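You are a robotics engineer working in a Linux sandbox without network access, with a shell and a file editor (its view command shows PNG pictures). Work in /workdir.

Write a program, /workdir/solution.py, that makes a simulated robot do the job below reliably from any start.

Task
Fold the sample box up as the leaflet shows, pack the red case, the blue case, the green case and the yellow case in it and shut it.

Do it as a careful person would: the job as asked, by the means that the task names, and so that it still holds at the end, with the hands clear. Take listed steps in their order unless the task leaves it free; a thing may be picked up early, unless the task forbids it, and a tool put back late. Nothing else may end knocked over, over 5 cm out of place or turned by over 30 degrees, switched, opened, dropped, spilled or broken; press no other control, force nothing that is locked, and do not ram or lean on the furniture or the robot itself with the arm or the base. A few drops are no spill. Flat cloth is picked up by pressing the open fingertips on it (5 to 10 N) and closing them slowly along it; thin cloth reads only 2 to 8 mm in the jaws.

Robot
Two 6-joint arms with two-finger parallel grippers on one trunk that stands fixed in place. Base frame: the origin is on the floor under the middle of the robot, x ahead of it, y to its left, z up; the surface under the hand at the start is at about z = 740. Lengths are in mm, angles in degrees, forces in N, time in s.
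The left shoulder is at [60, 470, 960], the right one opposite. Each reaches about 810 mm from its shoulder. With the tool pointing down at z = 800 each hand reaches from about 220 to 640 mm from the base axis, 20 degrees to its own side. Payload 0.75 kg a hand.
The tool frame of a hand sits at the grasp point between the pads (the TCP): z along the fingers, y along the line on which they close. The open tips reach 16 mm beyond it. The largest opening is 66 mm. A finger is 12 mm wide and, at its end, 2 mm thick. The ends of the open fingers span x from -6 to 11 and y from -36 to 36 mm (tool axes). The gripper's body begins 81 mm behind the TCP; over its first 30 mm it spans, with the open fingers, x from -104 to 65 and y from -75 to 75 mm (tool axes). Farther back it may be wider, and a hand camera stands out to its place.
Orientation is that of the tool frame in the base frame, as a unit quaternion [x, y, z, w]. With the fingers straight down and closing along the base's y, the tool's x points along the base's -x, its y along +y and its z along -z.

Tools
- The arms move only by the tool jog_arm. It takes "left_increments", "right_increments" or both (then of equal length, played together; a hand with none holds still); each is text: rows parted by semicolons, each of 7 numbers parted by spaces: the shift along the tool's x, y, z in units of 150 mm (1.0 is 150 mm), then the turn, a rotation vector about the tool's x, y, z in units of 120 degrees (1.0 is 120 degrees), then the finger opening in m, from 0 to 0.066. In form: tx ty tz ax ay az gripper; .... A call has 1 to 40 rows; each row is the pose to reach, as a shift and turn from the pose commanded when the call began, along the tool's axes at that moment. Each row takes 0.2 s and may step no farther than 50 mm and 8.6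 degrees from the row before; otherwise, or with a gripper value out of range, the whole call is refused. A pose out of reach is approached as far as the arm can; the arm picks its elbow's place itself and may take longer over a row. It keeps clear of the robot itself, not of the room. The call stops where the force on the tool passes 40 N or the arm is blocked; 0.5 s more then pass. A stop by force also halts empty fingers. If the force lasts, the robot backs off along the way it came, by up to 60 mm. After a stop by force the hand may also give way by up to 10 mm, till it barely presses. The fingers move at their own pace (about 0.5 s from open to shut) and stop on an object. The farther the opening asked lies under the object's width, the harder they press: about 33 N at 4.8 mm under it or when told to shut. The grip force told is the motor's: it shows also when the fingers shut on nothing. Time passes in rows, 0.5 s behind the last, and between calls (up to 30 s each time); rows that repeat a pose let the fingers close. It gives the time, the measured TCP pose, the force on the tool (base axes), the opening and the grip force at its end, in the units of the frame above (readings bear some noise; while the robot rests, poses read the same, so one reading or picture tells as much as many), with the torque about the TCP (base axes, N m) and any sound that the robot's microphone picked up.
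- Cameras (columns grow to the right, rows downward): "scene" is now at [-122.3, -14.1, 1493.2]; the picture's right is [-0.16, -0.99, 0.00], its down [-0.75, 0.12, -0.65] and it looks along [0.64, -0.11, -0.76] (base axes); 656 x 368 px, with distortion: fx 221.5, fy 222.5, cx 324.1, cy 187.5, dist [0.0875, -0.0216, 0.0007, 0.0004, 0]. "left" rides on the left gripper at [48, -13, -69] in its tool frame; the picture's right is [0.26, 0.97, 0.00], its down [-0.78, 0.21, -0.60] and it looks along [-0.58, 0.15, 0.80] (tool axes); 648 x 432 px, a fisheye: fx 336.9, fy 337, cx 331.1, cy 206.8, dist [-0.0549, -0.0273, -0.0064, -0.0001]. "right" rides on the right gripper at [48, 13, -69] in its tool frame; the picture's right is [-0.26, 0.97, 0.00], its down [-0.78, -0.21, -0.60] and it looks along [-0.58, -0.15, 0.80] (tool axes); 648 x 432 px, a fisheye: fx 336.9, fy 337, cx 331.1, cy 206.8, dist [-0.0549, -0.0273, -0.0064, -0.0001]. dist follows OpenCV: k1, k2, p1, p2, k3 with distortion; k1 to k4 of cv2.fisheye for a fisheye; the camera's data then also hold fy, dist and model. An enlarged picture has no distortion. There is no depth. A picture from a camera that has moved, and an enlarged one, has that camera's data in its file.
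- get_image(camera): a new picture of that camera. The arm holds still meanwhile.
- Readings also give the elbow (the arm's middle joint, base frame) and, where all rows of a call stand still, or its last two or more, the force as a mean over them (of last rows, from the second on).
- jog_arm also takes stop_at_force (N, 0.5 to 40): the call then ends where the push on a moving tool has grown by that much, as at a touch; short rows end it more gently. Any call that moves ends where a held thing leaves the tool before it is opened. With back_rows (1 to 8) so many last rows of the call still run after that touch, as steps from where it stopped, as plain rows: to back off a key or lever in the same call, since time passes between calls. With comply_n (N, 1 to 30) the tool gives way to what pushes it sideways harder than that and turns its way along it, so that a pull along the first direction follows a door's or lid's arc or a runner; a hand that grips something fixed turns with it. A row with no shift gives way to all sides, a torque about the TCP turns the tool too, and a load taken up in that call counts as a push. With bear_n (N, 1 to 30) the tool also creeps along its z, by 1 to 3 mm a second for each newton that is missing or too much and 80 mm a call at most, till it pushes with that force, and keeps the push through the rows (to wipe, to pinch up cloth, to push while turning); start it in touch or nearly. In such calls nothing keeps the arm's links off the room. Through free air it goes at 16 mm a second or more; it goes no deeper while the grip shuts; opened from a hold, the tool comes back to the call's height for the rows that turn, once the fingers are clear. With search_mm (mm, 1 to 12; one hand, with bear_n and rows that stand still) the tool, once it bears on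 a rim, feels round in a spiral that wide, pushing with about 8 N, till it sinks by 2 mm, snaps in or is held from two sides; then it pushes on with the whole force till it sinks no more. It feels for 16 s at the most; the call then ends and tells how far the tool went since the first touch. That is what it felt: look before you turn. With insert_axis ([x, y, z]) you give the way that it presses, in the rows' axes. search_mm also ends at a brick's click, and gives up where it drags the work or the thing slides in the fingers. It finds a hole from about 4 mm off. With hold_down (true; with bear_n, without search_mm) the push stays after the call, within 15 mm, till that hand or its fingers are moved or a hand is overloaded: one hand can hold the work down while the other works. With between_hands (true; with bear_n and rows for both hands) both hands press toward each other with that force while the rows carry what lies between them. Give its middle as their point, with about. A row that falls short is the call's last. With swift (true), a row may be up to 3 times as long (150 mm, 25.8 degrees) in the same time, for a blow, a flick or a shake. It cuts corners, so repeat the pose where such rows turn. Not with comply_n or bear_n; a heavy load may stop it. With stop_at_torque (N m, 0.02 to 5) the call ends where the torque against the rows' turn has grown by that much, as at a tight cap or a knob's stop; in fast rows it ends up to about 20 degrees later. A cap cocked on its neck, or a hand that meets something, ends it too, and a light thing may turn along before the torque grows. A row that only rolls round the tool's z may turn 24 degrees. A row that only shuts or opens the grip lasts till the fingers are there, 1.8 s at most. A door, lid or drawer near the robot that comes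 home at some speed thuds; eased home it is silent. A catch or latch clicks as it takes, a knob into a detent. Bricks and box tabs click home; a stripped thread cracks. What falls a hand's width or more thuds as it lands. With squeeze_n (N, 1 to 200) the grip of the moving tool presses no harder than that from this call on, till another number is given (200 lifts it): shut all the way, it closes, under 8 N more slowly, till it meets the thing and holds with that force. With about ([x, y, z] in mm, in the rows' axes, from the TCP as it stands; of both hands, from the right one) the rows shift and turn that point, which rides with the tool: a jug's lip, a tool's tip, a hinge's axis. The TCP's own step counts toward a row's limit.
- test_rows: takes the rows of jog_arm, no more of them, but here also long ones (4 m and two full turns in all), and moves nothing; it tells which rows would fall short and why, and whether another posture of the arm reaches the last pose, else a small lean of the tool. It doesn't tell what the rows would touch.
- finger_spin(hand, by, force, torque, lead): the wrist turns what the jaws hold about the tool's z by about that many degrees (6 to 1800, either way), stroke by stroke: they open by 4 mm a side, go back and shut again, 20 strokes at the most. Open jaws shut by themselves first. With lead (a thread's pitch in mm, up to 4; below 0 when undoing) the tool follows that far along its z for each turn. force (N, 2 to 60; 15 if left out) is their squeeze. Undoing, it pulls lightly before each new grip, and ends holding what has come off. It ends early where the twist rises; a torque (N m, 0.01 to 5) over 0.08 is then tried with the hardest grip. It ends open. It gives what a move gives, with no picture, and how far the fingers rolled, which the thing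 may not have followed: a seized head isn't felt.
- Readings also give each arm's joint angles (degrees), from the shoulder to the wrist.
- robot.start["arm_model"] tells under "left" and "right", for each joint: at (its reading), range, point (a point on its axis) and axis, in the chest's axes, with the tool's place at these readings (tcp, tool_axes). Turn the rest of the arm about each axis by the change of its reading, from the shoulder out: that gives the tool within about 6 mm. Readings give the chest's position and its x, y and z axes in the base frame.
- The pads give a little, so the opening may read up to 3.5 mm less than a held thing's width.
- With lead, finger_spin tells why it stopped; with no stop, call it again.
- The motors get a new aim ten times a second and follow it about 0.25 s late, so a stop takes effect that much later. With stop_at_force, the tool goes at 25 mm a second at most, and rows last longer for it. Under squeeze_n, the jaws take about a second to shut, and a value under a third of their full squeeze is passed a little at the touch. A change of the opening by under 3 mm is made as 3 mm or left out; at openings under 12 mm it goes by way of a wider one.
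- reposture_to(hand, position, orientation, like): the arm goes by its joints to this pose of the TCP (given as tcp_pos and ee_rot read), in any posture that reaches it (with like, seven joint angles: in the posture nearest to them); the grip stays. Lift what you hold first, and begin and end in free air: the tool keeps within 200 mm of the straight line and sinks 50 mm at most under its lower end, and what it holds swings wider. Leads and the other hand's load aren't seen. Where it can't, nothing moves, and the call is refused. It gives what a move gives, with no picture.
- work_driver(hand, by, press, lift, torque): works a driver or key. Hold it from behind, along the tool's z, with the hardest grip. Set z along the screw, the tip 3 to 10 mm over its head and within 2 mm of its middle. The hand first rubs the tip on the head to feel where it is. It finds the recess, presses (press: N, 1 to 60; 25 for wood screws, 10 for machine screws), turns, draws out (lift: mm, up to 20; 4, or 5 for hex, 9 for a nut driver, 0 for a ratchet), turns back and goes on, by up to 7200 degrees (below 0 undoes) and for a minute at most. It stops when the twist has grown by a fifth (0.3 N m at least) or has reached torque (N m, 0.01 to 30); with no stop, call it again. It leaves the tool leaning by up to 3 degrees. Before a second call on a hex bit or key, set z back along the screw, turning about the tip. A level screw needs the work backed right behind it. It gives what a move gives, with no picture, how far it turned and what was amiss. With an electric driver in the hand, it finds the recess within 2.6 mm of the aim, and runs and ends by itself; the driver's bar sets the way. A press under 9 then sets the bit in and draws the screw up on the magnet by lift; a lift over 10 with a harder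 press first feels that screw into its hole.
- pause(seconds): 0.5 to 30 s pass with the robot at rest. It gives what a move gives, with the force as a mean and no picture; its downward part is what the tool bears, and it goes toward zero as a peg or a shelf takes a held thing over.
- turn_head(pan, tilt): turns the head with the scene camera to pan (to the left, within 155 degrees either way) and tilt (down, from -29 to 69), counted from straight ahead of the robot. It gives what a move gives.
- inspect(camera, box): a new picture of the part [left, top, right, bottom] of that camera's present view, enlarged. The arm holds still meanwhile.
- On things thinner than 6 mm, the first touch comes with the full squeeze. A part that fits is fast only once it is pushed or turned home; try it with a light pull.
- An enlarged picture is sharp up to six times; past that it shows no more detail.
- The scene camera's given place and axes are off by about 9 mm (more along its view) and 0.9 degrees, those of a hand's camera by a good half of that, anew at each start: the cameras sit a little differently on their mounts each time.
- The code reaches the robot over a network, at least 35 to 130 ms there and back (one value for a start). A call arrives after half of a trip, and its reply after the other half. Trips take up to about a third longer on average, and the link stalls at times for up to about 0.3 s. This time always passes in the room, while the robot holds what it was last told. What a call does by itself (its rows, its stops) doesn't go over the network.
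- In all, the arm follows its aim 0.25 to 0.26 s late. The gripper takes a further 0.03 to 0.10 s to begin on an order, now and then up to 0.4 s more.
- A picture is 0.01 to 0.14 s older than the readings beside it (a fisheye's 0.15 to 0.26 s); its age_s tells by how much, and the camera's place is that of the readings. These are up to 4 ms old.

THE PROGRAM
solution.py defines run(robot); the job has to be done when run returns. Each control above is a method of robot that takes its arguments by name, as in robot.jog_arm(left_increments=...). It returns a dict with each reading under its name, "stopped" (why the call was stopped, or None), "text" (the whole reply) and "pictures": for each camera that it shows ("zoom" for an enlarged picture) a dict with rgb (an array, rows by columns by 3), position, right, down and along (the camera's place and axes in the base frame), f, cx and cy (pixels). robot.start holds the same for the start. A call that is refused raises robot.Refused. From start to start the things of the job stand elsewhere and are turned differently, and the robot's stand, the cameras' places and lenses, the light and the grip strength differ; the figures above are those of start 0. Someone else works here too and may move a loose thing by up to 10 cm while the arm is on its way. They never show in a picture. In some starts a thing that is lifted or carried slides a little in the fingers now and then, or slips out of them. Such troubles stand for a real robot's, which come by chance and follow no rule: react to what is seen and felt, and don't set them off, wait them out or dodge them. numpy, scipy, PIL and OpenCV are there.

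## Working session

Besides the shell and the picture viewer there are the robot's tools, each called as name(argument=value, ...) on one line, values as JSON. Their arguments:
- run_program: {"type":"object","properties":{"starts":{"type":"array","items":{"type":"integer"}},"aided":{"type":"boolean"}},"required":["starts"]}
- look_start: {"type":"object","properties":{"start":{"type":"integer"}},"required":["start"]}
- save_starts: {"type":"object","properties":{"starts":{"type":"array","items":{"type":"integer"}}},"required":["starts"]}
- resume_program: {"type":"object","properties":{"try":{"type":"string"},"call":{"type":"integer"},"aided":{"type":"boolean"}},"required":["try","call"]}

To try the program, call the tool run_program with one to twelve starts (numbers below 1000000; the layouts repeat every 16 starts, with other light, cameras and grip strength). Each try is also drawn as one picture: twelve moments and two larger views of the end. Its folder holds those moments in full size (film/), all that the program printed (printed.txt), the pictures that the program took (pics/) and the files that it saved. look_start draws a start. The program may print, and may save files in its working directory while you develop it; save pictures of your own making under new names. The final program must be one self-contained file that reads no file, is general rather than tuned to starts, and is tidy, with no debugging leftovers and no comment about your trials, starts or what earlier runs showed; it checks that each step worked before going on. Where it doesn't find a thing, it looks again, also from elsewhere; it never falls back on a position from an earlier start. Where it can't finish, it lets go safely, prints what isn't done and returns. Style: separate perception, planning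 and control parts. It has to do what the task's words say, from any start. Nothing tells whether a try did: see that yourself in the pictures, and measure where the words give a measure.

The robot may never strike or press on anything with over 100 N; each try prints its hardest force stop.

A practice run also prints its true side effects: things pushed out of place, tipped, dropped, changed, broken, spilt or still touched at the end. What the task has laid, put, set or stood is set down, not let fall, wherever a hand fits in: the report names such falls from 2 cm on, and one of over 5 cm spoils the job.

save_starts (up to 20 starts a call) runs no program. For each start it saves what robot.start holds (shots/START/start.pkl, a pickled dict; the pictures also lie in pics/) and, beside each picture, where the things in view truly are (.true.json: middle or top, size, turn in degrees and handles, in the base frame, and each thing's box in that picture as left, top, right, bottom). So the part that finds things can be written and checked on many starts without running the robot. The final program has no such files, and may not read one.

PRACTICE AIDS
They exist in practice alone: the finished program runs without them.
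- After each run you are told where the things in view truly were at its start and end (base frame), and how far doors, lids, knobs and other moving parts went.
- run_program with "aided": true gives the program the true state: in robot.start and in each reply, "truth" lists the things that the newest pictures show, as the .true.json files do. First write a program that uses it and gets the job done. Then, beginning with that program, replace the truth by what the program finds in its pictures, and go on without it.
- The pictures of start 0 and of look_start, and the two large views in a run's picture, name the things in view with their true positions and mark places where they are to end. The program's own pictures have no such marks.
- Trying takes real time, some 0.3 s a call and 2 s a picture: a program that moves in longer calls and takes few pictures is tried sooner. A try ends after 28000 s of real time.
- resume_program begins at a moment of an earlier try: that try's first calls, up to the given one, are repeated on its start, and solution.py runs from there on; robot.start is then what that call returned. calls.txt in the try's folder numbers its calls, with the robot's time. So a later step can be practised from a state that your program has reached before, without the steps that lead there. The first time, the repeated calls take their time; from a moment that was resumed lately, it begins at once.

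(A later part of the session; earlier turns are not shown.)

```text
truly, parts that move: sample box left front ear turns from 90 (shut) to 0 (open) degrees: -0 at the start, -22.1 to 143.1 on the way, 89.6 at the end; sample box left side turns from 90 (shut) to 0 (open) degrees: 0 at the start, 0 to 145.9 on the way, 89.3 at the end; sample box left lid wing turns from 90 (shut) to 0 (open) degrees: 0 at the start, 0 to 159.5 on the way, 94 at the end; sample box front wall turns from 90 (shut) to 0 (open) degrees: -0 at the start, -0.2 to 90.6 on the way, 89.3 at the end; sample box wall top turns from 90 (shut) to 0 (open) degrees: -0 at the start, -0 to 97.8 on the way, 89.2 at the end; sample box inner wall turns from 90 (shut) to 0 (open) degrees: 0 at the start, 0 to 110.8 on the way, 89.9 at the end; sample box lid turns from 90 (shut) to 0 (open) degrees: 0 at the start, -0.8 to 93.4 on the way, 93.4 at the end; sample box lid flap turns from 90 (shut) to 0 (open) degrees: 0 at the start, 0 to 119.5 on the way, 86.2 at the end
Done: looking round.
Measured: side+ 18 degrees.
Measured: side+ 84 degrees.
Done: side+.
Measured: side- 20 degrees.
Measured: side- 84 degrees.
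Done: side-.
Measured: back ear+ 90 degrees.
Done: back ear+.
Measured: back ear- 92 degrees.
Done: back ear-.
Measured: front ear+ 82 degrees.
Done: front ear+.
Measured: front ear- 84 degrees.
Done: front ear-.
Measured: front 2, top 8, inner 1 degrees.
Measured: front 51, top 69, inner 8 degrees.
Measured: front 90, top 88, inner 91 degrees.
Measured: front 88, top 84, inner 94 degrees.
Done: front.
Done: red.
Done: blue.
Done: green.
Done: yellow.
Done: checking the cases.
Measured: wing- 5 degrees.
Measured: wing- 21 degrees.
Measured: wing- 93 degrees.
Done: wing-.
Measured: wing+ 17 degrees.
Measured: wing+ 102 degrees.
Done: wing+.
Measured: flap 23 degrees.
Measured: flap 67 degrees.
Done: flap.
Done: checking the cases again.
Measured: back 5, lid 0, flap 65 degrees.
Measured: back 38, lid 3, flap 64 degrees.
Measured: back 87, lid 94, flap 88 degrees.
Done: lid.

start 9008: the program ran to its end; ended at 1731 s after 942 calls; force stops 0; side effects: none; picture: runs/145_start9008/film.png
truly, at the start (base frame, mm): sample box middle [300.0, 25.0, 741.0], turned 32.0 degrees; red case middle [375.0, -298.0, 749.0], turned -1.0 degrees; sample box inside top [299.0, 26.0, 743.0], turned 32.0 degrees; blue case middle [406.0, -189.0, 749.0], turned 119.0 degrees; green case middle [337.0, 344.0, 749.0], turned 80.0 degrees; yellow case middle [562.0, 287.0, 749.0], turned -151.0 degrees; sample box right back ear middle [344.0, 169.0, 741.0], turned to 0.0 degrees (shut 90.0, open 0.0); sample box wall top middle [367.0, -81.0, 741.0], turned to -0.0 degrees (shut 90.0, open 0.0); sample box inner wall middle [381.0, -103.0, 741.0], turned to 0.0 degrees (shut 90.0, open 0.0); sample box front wall middle [353.0, -59.0, 741.0], turned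 to -0.0 degrees (shut 90.0, open 0.0); sample box left front ear middle [258.0, -122.0, 741.0], turned to -0.0 degrees (shut 90.0, open 0.0); sample box right side middle [397.0, 86.0, 741.0], turned to 0.0 degrees (shut 90.0, open 0.0); sample box right lid wing middle [283.0, 246.0, 741.0], turned to 0.0 degrees (shut 90.0, open 0.0); sample box back wall middle [247.0, 109.0, 741.0], turned to -0.0 degrees (shut 90.0, open 0.0); sample box left side middle [204.0, -36.0, 741.0], turned to 0.0 degrees (shut 90.0, open 0.0); sample box right front ear middle [451.0, 0.0, 741.0], turned to -0.0 degrees (shut 90.0, open 0.0)
truly, at the end (base frame, mm): yellow case middle [345.0, 1.0, 752.0], turned 97.0 degrees; sample box wall top middle [398.0, -101.0, 787.0], turned to 89.6 degrees (shut 90.0, open 0.0); sample box front wall middle [398.0, -104.0, 764.0], turned to 89.3 degrees (shut 90.0, open 0.0); sample box inner wall middle [398.0, -97.0, 764.0], turned to 89.5 degrees (shut 90.0, open 0.0); sample box lid flap middle [397.0, -93.0, 768.0], turned to 86.5 degrees (shut 90.0, open 0.0); notebook middle [666.0, 540.0, 774.0], turned -95.0 degrees
truly, parts that move: sample box right back ear turns from 90 (shut) to 0 (open) degrees: 0 at the start, -21.5 to 156.4 on the way, 89.3 at the end; sample box wall top turns from 90 (shut) to 0 (open) degrees: -0 at the start, -0 to 98.4 on the way, 89.6 at the end; sample box inner wall turns from 90 (shut) to 0 (open) degrees: 0 at the start, -0.1 to 110 on the way, 89.5 at the end; sample box front wall turns from 90 (shut) to 0 (open) degrees: -0 at the start, -0.2 to 90.6 on the way, 89.3 at the end; sample box left front ear turns from 90 (shut) to 0 (open) degrees: -0 at the start, -26.6 to 138.1 on the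 way, 89.6 at the end; sample box right side turns from 90 (shut) to 0 (open) degrees: 0 at the start, 0 to 145.6 on the way, 89.4 at the end; sample box right lid wing turns from 90 (shut) to 0 (open) degrees: 0 at the start, 0 to 172 on the way, 101.8 at the end; sample box back wall turns from 90 (shut) to 0 (open) degrees: -0 at the start, -0.7 to 90.6 on the way, 87.3 at the end
Done: looking round.
Measured: side+ 21 degrees.
Measured: side+ 84 degrees.
Done: side+.
Measured: side- 20 degrees.
Measured: side- 85 degrees.
Done: side-.
Measured: back ear+ 91 degrees.
Done: back ear+.
Measured: back ear- 91 degrees.
Done: back ear-.
Measured: front ear+ 81 degrees.
Done: front ear+.
Measured: front ear- 79 degrees.
Done: front ear-.
Measured: front 1, top 6, inner 5 degrees.
Measured: front 50, top 67, inner 15 degrees.
Measured: front 90, top 87, inner 90 degrees.
Measured: front 90, top 92, inner 86 degrees.
Done: front.
Done: red.
Done: blue.
Done: green.
Done: yellow.
Done: checking the cases.
Measured: wing- 9 degrees.
Measured: wing- 18 degrees.
Measured: wing- 93 degrees.
Done: wing-.
Measured: wing+ 27 degrees.
Measured: wing+ 102 degrees.
Done: wing+.
Measured: flap 23 degrees.
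Measured: flap 68 degrees.
Done: flap.
Done: checking the cases again.
Measured: back 3, lid 5, flap 66 degrees.
Measured: back 6, lid 5, flap 60 degrees.
Measured: back 40, lid 1, flap 61 degrees.
Measured: back 88, lid 93, flap 87 degrees.
Done: lid.

start 10009: the program ran to its end; ended at 1458 s after 753 calls; force stops 0; side effects: none; picture: runs/145_start10009/film.png
truly, at the start (base frame, mm): sample box middle [451.0, 26.0, 741.0], turned 5.0 degrees; red case middle [479.0, -271.0, 749.0], turned -61.0 degrees; sample box inside top [451.0, 28.0, 743.0], turned 5.0 degrees; blue case middle [523.0, -348.0, 749.0], turned -63.0 degrees; green case middle [418.0, 445.0, 749.0], turned 20.0 degrees; yellow case middle [337.0, 381.0, 749.0], turned -50.0 degrees; sample box left front ear middle [345.0, -84.0, 741.0], turned to -0.0 degrees (shut 90.0, open 0.0); sample box left side middle [337.0, 17.0, 741.0], turned to 0.0 degrees (shut 90.0, open 0.0); sample box front wall middle [459.0, -73.0, 741.0], turned to -0.0 degrees (shut 90.0, open 0.0); sample box lid middle [436.0, 219.0, 741.0], turned to 0.0 degrees (shut 90.0, open 0.0); sample box left lid wing middle [332.0, 214.0, 741.0], turned to 0.0 degrees (shut 90.0, open 0.0); sample box wall top middle [461.0, -98.0, 741.0], turned to -0.0 degrees (shut 90.0, open 0.0); sample box inner wall middle [463.0, -124.0, 741.0], turned to 0.0 degrees (shut 90.0, open 0.0); sample box lid flap middle [429.0, 308.0, 741.0], turned to 0.0 degrees (shut 90.0, open 0.0); sample box back wall middle [443.0, 125.0, 741.0], turned to -0.0 degrees (shut 90.0, open 0.0); sample box left back ear middle [330.0, 116.0, 741.0], turned to 0.0 degrees (shut 90.0, open 0.0)
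truly, at the end (base frame, mm): yellow case middle [335.0, 16.0, 752.0], turned -89.0 degrees; sample box wall top middle [375.0, -88.0, 787.0], turned to 88.6 degrees (shut 90.0, open 0.0); sample box front wall middle [375.0, -91.0, 764.0], turned to 89.3 degrees (shut 90.0, open 0.0); sample box inner wall middle [375.0, -84.0, 765.0], turned to 90.5 degrees (shut 90.0, open 0.0); sample box lid flap middle [375.0, -80.0, 765.0], turned to 85.6 degrees (shut 90.0, open 0.0); sample box back wall middle [374.0, 63.0, 764.0], turned to 87.3 degrees (shut 90.0, open 0.0)
truly, parts that move: sample box left front ear turns from 90 (shut) to 0 (open) degrees: -0 at the start, -20.3 to 139.1 on the way, 89.6 at the end; sample box left side turns from 90 (shut) to 0 (open) degrees: 0 at the start, -0.1 to 145.2 on the way, 89.2 at the end; sample box front wall turns from 90 (shut) to 0 (open) degrees: -0 at the start, -0.2 to 90.6 on the way, 89.3 at the end; sample box lid turns from 90 (shut) to 0 (open) degrees: 0 at the start, -2.4 to 94 on the way, 94 at the end; sample box left lid wing turns from 90 (shut) to 0 (open) degrees: 0 at the start, 0 to 159.5 on the way, 93.7 at the end; sample box wall top turns from 90 (shut) to 0 (open) degrees: -0 at the start, -0 to 98.1 on the way, 88.6 at the end; sample box inner wall turns from 90 (shut) to 0 (open) degrees: 0 at the start, 0 to 110.5 on the way, 90.5 at the end; sample box lid flap turns from 90 (shut) to 0 (open) degrees: 0 at the start, 0 to 110.3 on the way, 85.6 at the end
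Done: looking round.
Measured: side+ 19 degrees.
Measured: side+ 83 degrees.
Done: side+.
Measured: side- 20 degrees.
Measured: side- 83 degrees.
Done: side-.
Measured: back ear+ 92 degrees.
Done: back ear+.
Measured: back ear- 92 degrees.
Done: back ear-.
Measured: front ear+ 83 degrees.
Done: front ear+.
Measured: front ear- 81 degrees.
Done: front ear-.
Measured: front 0, top 10, inner 1 degrees.
Measured: front 51, top 69, inner 7 degrees.
Measured: front 90, top 85, inner 92 degrees.
Measured: front 90, top 94, inner 84 degrees.
Done: front.
Done: red.
Done: blue.
Done: green.
Done: yellow.
Done: checking the cases.
Measured: wing- 26 degrees.
Measured: wing- 94 degrees.
Done: wing-.
Measured: wing+ 26 degrees.
Measured: wing+ 101 degrees.
Done: wing+.
Measured: flap 24 degrees.
Measured: flap 63 degrees.
Done: flap.
Done: checking the cases again.
Measured: back 3, lid 4, flap 61 degrees.
Measured: back 7, lid 2, flap 59 degrees.
Measured: back 40, lid -0, flap 61 degrees.
Measured: back 89, lid 93, flap 61 degrees.
Done: lid.

start 11010: the program ran to its end; ended at 1696 s after 921 calls; force stops 0; side effects: none; picture: runs/145_start11010/film.png
truly, at the start (base frame, mm): sample box middle [483.0, -17.0, 741.0], turned 19.0 degrees; red case middle [450.0, -264.0, 749.0], turned 104.0 degrees; sample box inside top [483.0, -15.0, 743.0], turned 19.0 degrees; blue case middle [598.0, -248.0, 749.0], turned -10.0 degrees; green case middle [405.0, 351.0, 749.0], turned 118.0 degrees; yellow case middle [551.0, 347.0, 749.0], turned -27.0 degrees; sample box lid flap middle [390.0, 250.0, 741.0], turned to 0.0 degrees (shut 90.0, open 0.0); sample box lid middle [420.0, 166.0, 741.0], turned to 0.0 degrees (shut 90.0, open 0.0); sample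 box left lid wing middle [321.0, 134.0, 741.0], turned to 0.0 degrees (shut 90.0, open 0.0); sample box left side middle [375.0, -54.0, 741.0], turned to 0.0 degrees (shut 90.0, open 0.0); sample box right lid wing middle [517.0, 203.0, 741.0], turned to 0.0 degrees (shut 90.0, open 0.0); sample box left front ear middle [409.0, -150.0, 741.0], turned to -0.0 degrees (shut 90.0, open 0.0); sample box back wall middle [451.0, 77.0, 741.0], turned to -0.0 degrees (shut 90.0, open 0.0); sample box left back ear middle [343.0, 39.0, 741.0], turned to 0.0 degrees (shut 90.0, open 0.0); sample box right back ear middle [558.0, 114.0, 741.0], turned to 0.0 degrees (shut 90.0, open 0.0); sample box front wall middle [516.0, -111.0, 741.0], turned to -0.0 degrees (shut 90.0, open 0.0)
truly, at the end (base frame, mm): yellow case middle [349.0, 4.0, 752.0], turned -99.0 degrees; sample box wall top middle [370.0, -107.0, 787.0], turned to 89.3 degrees (shut 90.0, open 0.0); sample box front wall middle [370.0, -110.0, 764.0], turned to 89.3 degrees (shut 90.0, open 0.0); sample box inner wall middle [371.0, -103.0, 764.0], turned to 89.8 degrees (shut 90.0, open 0.0); sample box lid flap middle [372.0, -98.0, 767.0], turned to 86.5 degrees (shut 90.0, open 0.0)
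truly, parts that move: sample box lid flap turns from 90 (shut) to 0 (open) degrees: 0 at the start, -0.1 to 114.3 on the way, 86.5 at the end; sample box lid turns from 90 (shut) to 0 (open) degrees: 0 at the start, -1.5 to 93 on the way, 93 at the end; sample box left lid wing turns from 90 (shut) to 0 (open) degrees: 0 at the start, -0.4 to 157.3 on the way, 92.5 at the end; sample box left side turns from 90 (shut) to 0 (open) degrees: 0 at the start, 0 to 145.7 on the way, 89.2 at the end; sample box right lid wing turns from 90 (shut) to 0 (open) degrees: 0 at the start, 0 to 172 on the way, 101.5 at the end; sample box left front ear turns from 90 (shut) to 0 (open) degrees: -0 at the start, -21.6 to 140.3 on the way, 89.6 at the end; sample box back wall turns from 90 (shut) to 0 (open) degrees: -0 at the start, -0.7 to 90.6 on the way, 87.3 at the end; sample box left back ear turns from 90 (shut) to 0 (open) degrees: 0 at the start, -22 to 155.5 on the way, 89.3 at the end
Done: looking round.
A move was cut short (a pose was out of reach).
Measured: side+ 2 degrees.
Measured: side+ 6 degrees.
Measured: side+ 17 degrees.
Measured: side+ 82 degrees.
Done: side+.
Measured: side- 20 degrees.
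Measured: side- 84 degrees.
Done: side-.
Measured: back ear+ 91 degrees.
Done: back ear+.
Measured: back ear- 93 degrees.
Done: back ear-.
Measured: front ear+ 83 degrees.
Done: front ear+.
Measured: front ear- 81 degrees.
Done: front ear-.
Measured: front 0, top 11, inner 1 degrees.
Measured: front 49, top 74, inner 3 degrees.
Measured: front 90, top 88, inner 91 degrees.
Measured: front 90, top 97, inner 82 degrees.
Done: front.
Done: red.
Done: blue.
Done: green.
Done: yellow.
Done: checking the cases.
Measured: wing- 2 degrees.
Measured: wing- 7 degrees.
Measured: wing- 28 degrees.
Measured: wing- 92 degrees.
Done: wing-.
Measured: wing+ 26 degrees.
Measured: wing+ 102 degrees.
Done: wing+.
Measured: flap 23 degrees.
Measured: flap 66 degrees.
Done: flap.
Done: checking the cases again.
Measured: back 2, lid 4, flap 65 degrees.
Measured: back 4, lid 6, flap 59 degrees.
Measured: back 36, lid 6, flap 57 degrees.
Measured: back 89, lid 93, flap 68 degrees.
Done: lid.

start 12011: the program ran to its end; ended at 1608 s after 908 calls; force stops 0; side effects: none; picture: runs/145_start12011/film.png
truly, at the start (base frame, mm): sample box middle [347.0, -36.0, 741.0], turned 10.0 degrees; red case middle [458.0, -371.0, 749.0], turned 8.0 degrees; sample box inside top [347.0, -34.0, 743.0], turned 10.0 degrees; blue case middle [447.0, -263.0, 749.0], turned 149.0 degrees; green case middle [378.0, 418.0, 749.0], turned -119.0 degrees; yellow case middle [435.0, 279.0, 749.0], turned 129.0 degrees; sample box wall top middle [369.0, -159.0, 741.0], turned to -0.0 degrees (shut 90.0, open 0.0); sample box left front ear middle [253.0, -156.0, 741.0], turned to -0.0 degrees (shut 90.0, open 0.0); sample box inner wall middle [374.0, -184.0, 741.0],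 turned to 0.0 degrees (shut 90.0, open 0.0); sample box front wall middle [365.0, -133.0, 741.0], turned to -0.0 degrees (shut 90.0, open 0.0); sample box lid middle [313.0, 154.0, 741.0], turned to 0.0 degrees (shut 90.0, open 0.0); sample box lid flap middle [297.0, 243.0, 741.0], turned to 0.0 degrees (shut 90.0, open 0.0); sample box back wall middle [329.0, 62.0, 741.0], turned to -0.0 degrees (shut 90.0, open 0.0); sample box right lid wing middle [414.0, 176.0, 741.0], turned to 0.0 degrees (shut 90.0, open 0.0); sample box left lid wing middle [210.0, 139.0, 741.0], turned to 0.0 degrees (shut 90.0, open 0.0); sample box left side middle [235.0, -56.0, 741.0], turned to 0.0 degrees (shut 90.0, open 0.0)
truly, at the end (base frame, mm): sample box middle [350.0, -68.0, 741.0], turned 3.0 degrees; yellow case middle [309.0, -37.0, 752.0], turned 93.0 degrees; sample box wall top middle [354.0, -141.0, 787.0], turned to 89.1 degrees (shut 90.0, open 0.0); sample box front wall middle [354.0, -144.0, 764.0], turned to 89.3 degrees (shut 90.0, open 0.0); sample box inner wall middle [354.0, -137.0, 764.0], turned to 90.0 degrees (shut 90.0, open 0.0); sample box lid flap middle [354.0, -133.0, 768.0], turned to 86.7 degrees (shut 90.0, open 0.0); sample box lid middle [350.0, -60.0, 786.0], turned to 92.8 degrees (shut 90.0, open 0.0); sample box left side middle [258.0, -72.0, 764.0], turned to 89.1 degrees (shut 90.0, open 0.0); sample box left lid wing middle [264.0, -68.0, 769.0], turned to 92.4 degrees (shut 90.0, open 0.0); notebook middle [666.0, 540.0, 774.0], turned -95.0 degrees
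truly, parts that move: sample box wall top turns from 90 (shut) to 0 (open) degrees: -0 at the start, -0 to 97.5 on the way, 89.1 at the end; sample box left front ear turns from 90 (shut) to 0 (open) degrees: -0 at the start, -24.2 to 138.9 on the way, 89.6 at the end; sample box inner wall turns from 90 (shut) to 0 (open) degrees: 0 at the start, 0 to 110.3 on the way, 90 at the end; sample box front wall turns from 90 (shut) to 0 (open) degrees: -0 at the start, -0.2 to 90.6 on the way, 89.3 at the end; sample box lid turns from 90 (shut) to 0 (open) degrees: 0 at the start, -1 to 92.8 on the way, 92.8 at the end; sample box lid flap turns from 90 (shut) to 0 (open) degrees: 0 at the start, 0 to 114.1 on the way, 86.7 at the end; sample box back wall turns from 90 (shut) to 0 (open) degrees: -0 at the start, -0.2 to 90.6 on the way, 87.2 at the end; sample box right lid wing turns from 90 (shut) to 0 (open) degrees: 0 at the start, 0 to 172 on the way, 101.3 at the end
Done: looking round.
Measured: side+ 20 degrees.
Measured: side+ 84 degrees.
Done: side+.
Measured: side- 16 degrees.
Measured: side- 85 degrees.
Done: side-.
Measured: back ear+ 91 degrees.
Done: back ear+.
Measured: back ear- 91 degrees.
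Done: back ear-.
Measured: front ear+ 82 degrees.
Done: front ear+.
Measured: front ear- 81 degrees.
Done: front ear-.
Measured: front -0, top 3, inner 9 degrees.
Measured: front 53, top 47, inner 32 degrees.
Measured: front 90, top 87, inner 92 degrees.
Measured: front 90, top 100, inner 78 degrees.
Done: front.
Done: red.
Done: blue.
A move was cut short (stopped in row 5 (left hand): the held thing left the tool; the commanded pose is now the measured one).
A move was cut short (stopped in row 5 (left hand): the held thing left the tool; the commanded pose is now the measured one).
Done: green.
Done: yellow.
Done: checking the cases.
Measured: wing- 25 degrees.
Measured: wing- 92 degrees.
Done: wing-.
Measured: wing+ 28 degrees.
Measured: wing+ 101 degrees.
Done: wing+.
Measured: flap 21 degrees.
Measured: flap 66 degrees.
Done: flap.
Done: checking the cases again.
Measured: back 5, lid 0, flap 64 degrees.
Measured: back 41, lid -1, flap 63 degrees.
Measured: back 87, lid 94, flap 76 degrees.
Done: lid.
```

```bash
cd /workdir; sed -n '/^def on_inner_wall/,/^def lift_strokes/p' src/plan.py; sed -n '/^def jaws/,/^def hands_apart/p' src/plan.py; grep -n "def roll_task" -A14 src/plan.py; grep -n "def bend_task" -A8 src/plan.py;  sed -n '/^def wall_strokes/,/^def hold_strokes/p' src/plan.py;  sed -n '/^def clamp_strokes/,/^def case_grip/p' src/plan.py
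```

```text
def on_inner_wall(front, top, inner, radius):
    """In the front wall's crease frame: (x, z) of a point on the back of the inner wall at these angles."""
    def way(angle):
        return vec(cos(angle), sin(angle))
    return (WALL_H * way(front) + (TOP_V - INNER_V) * way(front + top) + CARD / 2 * way(front + top + inner - 90)
            + radius * way(front + top + inner))


def locking_runs(flip, lean):
    """Pinch the front wall and the inner wall at their foot and get the tabs into their slots: by dragging
    the inner wall down with the grip eased, or by rocking the hand so that the inner finger sinks."""
    def at(z, grip, down=0.0, tilt=0.0, **how):
        return Way(jaws((-4.2, z), 0, tilt, 0, flip, lean), grip, (0, 0, -down), **how)
    return dict(pinch=[at(16, 0, pace=1.5, rest=3, snap=True)],
                again=[at(14, 22, rest=2, snap=True), at(12, 22, 3, pace=2, rest=1), at(12, 0, 3, rest=4, snap=True)],
                drag=[at(16, 0, 6, pace=1, rest=5), at(14, 0, 14, pace=1, rest=2), at(12, 0, 22, pace=1, rest=2)],
                rock=[at(16, 18, 2, rest=2, snap=True), at(16, 18, tilt=-7, pace=3, rest=1), at(16, 0, tilt=-7, rest=4, snap=True),
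                      at(16, 0, 4, -2, pace=3), at(16, 0, 4, 14, pace=3, rest=1)],
                leave=[at(14, 14, rest=2, snap=True), at(14, 28, rest=2), at(62, 28, pace=12)])


def pinch_strokes():
    for hand, along, lean, flip in variants((0,), (0, 15, -15)):
        runs = locking_runs(flip, lean)
        yield Stroke(hand, crease_frame("front", along), cost=abs(lean), hover=runs["leave"][-1:],
                     reach=[Way(runs["pinch"][0].tool, 28, pace=10)], **runs)


def roll_strokes(front, top, inner):
    """Stand the front wall up, from the table or from where it has sprung back to. Then either crease its top,
    by a push close to it, or roll the inner wall over with the inner finger while the outer one backs the
    front wall."""
    for hand, along, lean, flip in variants((0,), (0, 15, -15)):
        def shut(point, push=0.0):
            return Way(jaws(point, -1, -50, 0, flip, lean), 0, (-push, 0, 0), 6)

        def behind(angles, radius, force=0.0, least=0.0, off=0.0, pace=4, rest=0, inward=2.0):
            wall, total = angles[0], sum(angles)
            slope = np.interp(total, (160, 180, 202, 225, 243), (50, 37, 20, 6, 0))
            point = on_inner_wall(*angles, radius) + off * vec(sin(total), -cos(total))
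            opening = np.clip((CARD / 2 + 2 + off - point @ (sin(wall), -cos(wall))) / sin(wall + slope), least, 64)
            push = np.minimum(ry(-total) @ (0, 0, force), (-min(force, inward), 0, 0))
            return Way(jaws(point, -1, -slope, opening, flip, lean), opening, push, pace, rest)
        least = 48 * (top + inner < 100)
        if front < 20:
            end = on_inner_wall(0, 1, 14, INNER_H)
            hover = shut((end[0] + 8, 11))
            stand = [shut((end[0] + 8, 1.5))] + [
                shut(on_inner_wall(*angles, INNER_H) - grip * vec(sin(26), cos(26)), 1.5) for angles, grip in
                (((0, 1, 14), end[1] - 1), ((6, 5, 22), 13), ((14, 10, 28), 15), ((30, 10, 30), 16))]
            stand += [behind((a, 16, 16), r, 3, w, pace=6) for a, r, w in ((45, 28, 12), (60, 25, 24), (75, 22, 36), (90, 20, 36))]
        else:
            hover = behind((front, top, inner), 26, 0, least, 13)
            stand = [behind((a, top, inner), 26, 3, least, pace=6) for a in np.linspace(front, 90, 5)]
        bend = max(inner, 8) + 8
        yield Stroke(hand, crease_frame("front", along), cost=abs(lean), hover=[hover], stand=stand,
                     crease=[behind((90, a, max(i, inner + 8)), r, force, w, pace=3, rest=1, inward=min(a / 12, 6)) for a, i, r, force, w in
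                             ((30, 16, 20, 8, 36), (45, 16, 19, 8, 36), (60, 16, 16, 9, 34), (74, 16, 13, 11, 0), (88, 18, 11, 14, 0),
                              (97, 24, 11, 17, 0), (97, 36, 11, 20, 0), (97, 48, 11, 24, 0), (97, 60, 11, 30, 0)) if a > min(top, 70)],
                     back=[behind((a, t, bend - 8), r, 0, 36, off, 8) for a, t, r, off in ((90, 70, 13, 0), (70, 57, 20, 3), (50, 57, 26, 13))],
                     roll=[behind((90, t, i), r, force, w, pace=3) for t, i, r, force, w in
                           ((78, 10, 27, 5, 48), (92, 14, 28, 7, 42), (97, 28, 30, 10, 0), (97, 42, 32, 7, 0), (97, 56, 35, 6, 0))
                           if t + i > min(top + inner + 8, 150)],
                     swing=[Way(jaws((x, 12 + 0.12 * (x + 23.5)), -1, slope, 3.5 - x, flip, lean), 3.5 - x - squeeze, pace=1.5)
                            for x, slope, squeeze in ((-23.5, 4, 0), (-18, 7, 6), (-13, 7, 6))],
                     **locking_runs(flip, lean))


def bend_strokes(front, top):
    """Crease the top of a wall that has sprung back with its inner wall bent: press on its ridge, in line
    with the wall, take the wall up by that, and press harder."""
    height = on_inner_wall(90, top, 0, 0)[1] + 1
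    for hand, along, lean, flip in variants((0,), (0, 15, -15)):
        def at(wall, z, force=0.0, **how):
            T = tip_at((-5.5, 0, z), rx(lean) @ rz(90 - 90 * flip) @ HAND_DOWN)
            return Way(T, 0, (-(wall - front) * force / 120, 0, -force), **how).seen_from(pose(R=ry(90 - wall)))
        yield Stroke(hand, crease_frame("front", along), cost=abs(lean), hover=[at(front, height + 18)],
                     stand=[at(wall, height, 12, pace=3, rest=1) for wall in np.linspace(front, 90, 5)],
                     press=[at(90, WALL_H + CARD / 2, 26, pace=3, rest=3)],
                     leave=[at(90, height, 8, pace=4), at(70, height, 5, pace=4), at(front, height, pace=4), at(front, height + 25)])


def ridge_strokes():
    """Press the top of the rolled wall down, with the edges of both fingertips across it."""
    for hand, along, lean, flip in variants((0, -30, 30), (0, 10, -10)):
        R = rx(lean) @ rz(90 * flip) @ HAND_DOWN
        T = tip_at((along, -WALL_V + 4.5, WALL_H + CARD), R)
        yield Stroke(hand, cost=abs(lean) + abs(along) / 3, hover=[Way(raised(T, 14), 20)],
                     press=[Way(T, force=(0, 0, -force), pace=4, rest=3) for force in (10, 22, 31)],
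                     leave=[Way(T, pace=4), Way(raised(T, 25))])


def lift_strokes(flap, angle=30):
def jaws(point, finger, tilt, opening, flip, lean=0.0):
    """The tool in a crease frame, closing across the crease, with a fingertip (1: the outer one, -1: the
    inner one) at point (x, z). Tilt raises the outer one; lean turns the hand about the line between them."""
    across = vec(cos(tilt), 0, sin(tilt))
    z = ry(-tilt) @ vec(0, sin(lean), -cos(lean))
    middle = vec(point[0], 0, point[1]) + ry(-tilt) @ vec(-finger * opening / 2, 0, TIP_HALF_WIDTH * abs(sin(lean)))
    return tip_at(middle, np.stack([np.cross(flip * across, z), flip * across, z], 1))


class Stroke:
    """What one hand does, as named runs of waypoints in the box frame; the first waypoint is in free air."""

    def __init__(self, hand, frame=np.eye(4), cost=0.0, **runs):
        self.hand, self.cost, self.frame = hand, cost, frame
        self.runs = {name: [way.seen_from(frame) for way in ways] for name, ways in runs.items()}
        ways = [way for run in self.runs.values() for way in run]
        self.first = ways[0]
        self.keys, opening = [(raised_to(ways[0].tool, 110), ways[0].grip)], None
        for way in ways:
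            opening = opening if way.grip is None else way.grip
            mm, degrees = gap_between(self.keys[-1][0], way.tool)
            if mm > 25 or degrees > 12 or way is ways[-1] or way.force @ way.force > 50 and mm > 4:
                self.keys.append((way.tool, opening))

    def points(self):
        return np.vstack([hand_points(self.hand, T, opening) for T, opening in self.keys])

    def tree(self):
        return cKDTree(self.points)

    def shadow(self):
        return Shadow(self.points, widest=np.vstack([hand_points(self.hand, T, WIDE_OPEN) for T, _ in self.keys]))

    def miss(self, run, tool):
        """How far the tip of a tool (box frame) is from the end of a run, along the stroke's own axes."""
        return (apply(tool, TIP) - apply(self.runs[run][-1].tool, TIP)) @ self.frame[:3, :3]

    def margin(self, boxes, room):
        """For each pose of the box: by how many mm, roughly, it may lie off before this stroke fails."""
        q = np.unwrap([joints_for(self.hand, boxes @ T) for T, _ in self.keys], axis=0, period=360)
        margin = 3 * np.minimum(q - JOINT_LOW, JOINT_HIGH - q).min((0, 2)) - 9
        reached = np.flatnonzero(margin > 0)
        if len(reached):
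            margin[reached] = np.minimum(margin[reached], room.clearance(boxes[reached], self.shadow))
        return margin


def hands_apart(worker, holder):
710:def roll_task(front=0, top=0, inner=0):
711-    return Task(roll_strokes(front, top, inner), clamp_strokes(), gap=8)
712-
713-
714-def bend_task(front, top):
715-    return Task(bend_strokes(front, top), clamp_strokes(), gap=8)
716-
717-
718-@functools.cache
719-def lid_task():
720-    return Task(lid_strokes(), wall_strokes())
714:def bend_task(front, top):
715-    return Task(bend_strokes(front, top), clamp_strokes(), gap=8)
716-
717-
718-@functools.cache
719-def lid_task():
720-    return Task(lid_strokes(), wall_strokes())
def wall_strokes(force=22):
    """Press on the top of the front wall, leaning away from the lid; then push the edge of the lid's flap
    in over the wall with the upright back of a finger."""
    for hand, along, lean, flip in variants((0, -40, 40), (0, 15, -15)):
        def at(shift, tilt, push=(0, 0, 0), pace=4, rest=0):
            return Way(jaws(vec(0, WALL_H + CARD / 2) + shift, -1, -tilt, 0, flip, lean), 0, push, pace, rest)
        yield Stroke(hand, crease_frame("front", along), cost=abs(lean) / 3 + abs(along) / 5, hover=[at((-5, 9), 42)],
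                     press=[at((-5, 0), 42, (-3, 0, -force / 2)), at((-5, 0), 42, (-6, 0, -force), rest=1)],
                     off=[at((-5, 0), 42, (0, 0, -5)), at((3, 5), 42), at((40, 12), 42, pace=10), at((40, 6), 22, pace=10)],
                     brace=[at((x, 6), 22, (-push, 0, 0), 4) for x, push in ((10, 0), (2, 1), (-6, 2.5), (-13, 3.5))],
                     leave=[at((0, 8), 22), at((25, 20), 22, pace=8)])


LEANS = [(0, 0)] + [(azimuth, lean) for lean in (15, 30) for azimuth in range(0, 360, 45)]


def hold_strokes(spots, force=22):
def clamp_strokes(force=22):
    """Pinch a side at its foot so that it stands upright, and press the box on the table."""
    for side in ("side+", "side-"):
        for hand, (along, away), flip in itertools.product(SIDE, ((45, 0), (34, 15), (18, 28)), (1, -1)):
            lean = -away if "+" in side else away

            def at(x, z, opening):
                return jaws((x, z), -1, 3, opening, flip, lean)
            yield Stroke(hand, crease_frame(side, along), cost=abs(lean) / 3,
                         hover=[Way(at(-8, 52, 36), 36)],
                         reach=[Way(at(-8, 4, 36), pace=10)],
                         pinch=[Way(at(-CARD / 2, 4, CARD), 0, pace=4, rest=4)],
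                         press=[Way(at(-CARD / 2, CARD / 2, CARD), force=(0, 0, -force), pace=4, rest=1)],
                         leave=[Way(at(-CARD / 2, 5, CARD), pace=4), Way(at(-8, 6, 20), 20, rest=1),
                                Way(at(-8, 52, 20), pace=12)])


CASE_LEANS = (0, 10, -10, 20, -20, 30, -30, 40, -40, 50, -50)


def case_grip(lean):
```

```bash
cd /workdir; cat dev/front.py; ls dev; cat src/work.py; sed -n 1,60p src/boxmodel.py
```

```text
import sys; sys.path.insert(0,'/workdir/dev')
from harness import *
LIGHT.append(1)
_until=Job.until
def until(s,what,done,step,tries,hinges=()): return _until(s,what,done,step,6 if 'front wall' in what else tries,hinges)
Job.until=until
@guarded
def run(robot):
    c=dev(Job(Proxy(robot))); CELL.append(c); c.survey(); checkpoint(c,'survey'); go(c,None,'front')
__pycache__
a1.pkl
a1.py
a2.py
a3.py
a4.py
a5.py
base.py
brief.py
c1.py
crease.py
crk.py
data.py
dr79.pkl
drawn.py
e1.py
e2.py
e3.py
e4.py
ends.py
flat.py
front.py
full.py
g1.py
harness.py
k1.py
kin.py
log.sh
look.py
p1.py
q1.py
r1.py
r2.py
r3.py
r4.py
r5.py
r6.py
s1.py
slides.py
strip.py
sub.py
sum.py
t1.py
t2.py
t3.py
t4.pkl
t4.py
t5.py
t6.py
t7.py
tumble.py
v1.py
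v2.py
valid_004_start10_left.png
valid_004_start10_right.png
valid_004_start26_left.png
valid_004_start26_right.png
from control import *


def leaning(azimuth, lean, roll=0.0):
    """The tool's axes with the fingers down, leant by lean so that they point toward azimuth; at roll 0
    the camera is on the side that they point away from."""
    return rz(azimuth) @ ry(-lean) @ rz(roll) @ HAND_DOWN


def bearing(hand, point):
    return heading(vec(*point) - shoulder(hand))


def park_pose(hand):
    return pose((300, 430 * SIDE[hand], 990), leaning(-85 * SIDE[hand], 18))
from armmodel import *

# ======================================================================================
# Model of the box. Box frame: origin under the middle of the floor, u across the blank,
# v along it toward the lid, z up. "+" and "-" name the parts at positive and negative u.
# ======================================================================================

CARD = 2.8                      # thickness
SIDE_U, WALL_V, WALL_H = 91.5, 76.6, 45.1
EAR_V, WING_U = 73.3, 87.0
TOP_V, INNER_V, INNER_END_V = -121.6, -128.3, -170.4
INNER_H = INNER_V - INNER_END_V
LID_V, FLAP_V, FLAP_END_V = 121.6, 264.7, 300.7
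SLOTS = [[(s * 33, -67.5), (s * 69, -67.5), (s * 69, -72), (s * 33, -72)] for s in (1, -1)]


def mirrored(half):
    return half + [(-u, v) for u, v in reversed(half)]


def make_panels():
    """name: (parent, a point of the hinge, its axis, outline), all as in the flat blank."""
    panels = {
        "floor": (None, (0, 0), (1, 0), mirrored([(SIDE_U, -WALL_V), (SIDE_U, WALL_V)])),
        "front": ("floor", (0, -WALL_V), (-1, 0), mirrored([(93, TOP_V), (93, -80), (SIDE_U, -WALL_V)])),
        "top": ("front", (0, TOP_V), (-1, 0), mirrored([(88.5, INNER_V), (88.5, TOP_V)])),
        "inner": ("top", (0, INNER_V), (-1, 0), mirrored(
            [(33, INNER_END_V), (35, -173.4), (66, -173.4), (68, INNER_END_V), (86, INNER_END_V), (88.5, INNER_V)])),
        "back": ("floor", (0, WALL_V), (1, 0), mirrored([(92.5, WALL_V), (92.5, LID_V)])),
        "lid": ("back", (0, LID_V), (1, 0), mirrored([(88.5, LID_V), (88.5, FLAP_V)])),
        "flap": ("lid", (0, FLAP_V), (1, 0), mirrored([(83, FLAP_V), (71, FLAP_END_V)])),
    }
    for s, tag in ((1, "+"), (-1, "-")):
        def sided(points):
            return [(s * u, v) for u, v in points[::s]]
        panels["side" + tag] = ("floor", (s * SIDE_U, 0), (0, -s), sided(
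            [(SIDE_U, -EAR_V), (136.6, -EAR_V), (136.6, EAR_V), (SIDE_U, EAR_V)]))
        panels["front ear" + tag] = ("side" + tag, (0, -EAR_V), (-1, 0), sided(
            [(95.3, -EAR_V), (95.3, -131), (125, -131), (134.5, -112), (134.5, -EAR_V)]))
        panels["back ear" + tag] = ("side" + tag, (0, EAR_V), (1, 0), sided(
            [(134.5, EAR_V), (134.5, 106), (125, 125), (95.3, 125), (95.3, EAR_V)]))
        panels["wing" + tag] = ("lid", (s * WING_U, 0), (0, -s), sided(
            [(88.5, 128), (96, 129.5), (103, 134), (110, 142), (118, 154), (124.5, 167), (124.5, 242), (88.5, 256.5)]))
    return {name: (parent, vec(*at, CARD / 2), vec(*axis, 0), np.array(outline, float))
            for name, (parent, at, axis, outline) in panels.items()}


PANELS = make_panels()
HINGES = [name for name in PANELS if name != "floor"]


def panel_poses(angles):
    """For each panel, the pose that takes its points of the flat blank to their folded places."""
    poses = {"floor": np.eye(4)}
    for name in HINGES:
        parent, at, axis, _ = PANELS[name]
        R = turn(axis * angles.get(name, 0.0))
        poses[name] = poses[parent] @ pose(at - R @ at, R)
    return poses
```

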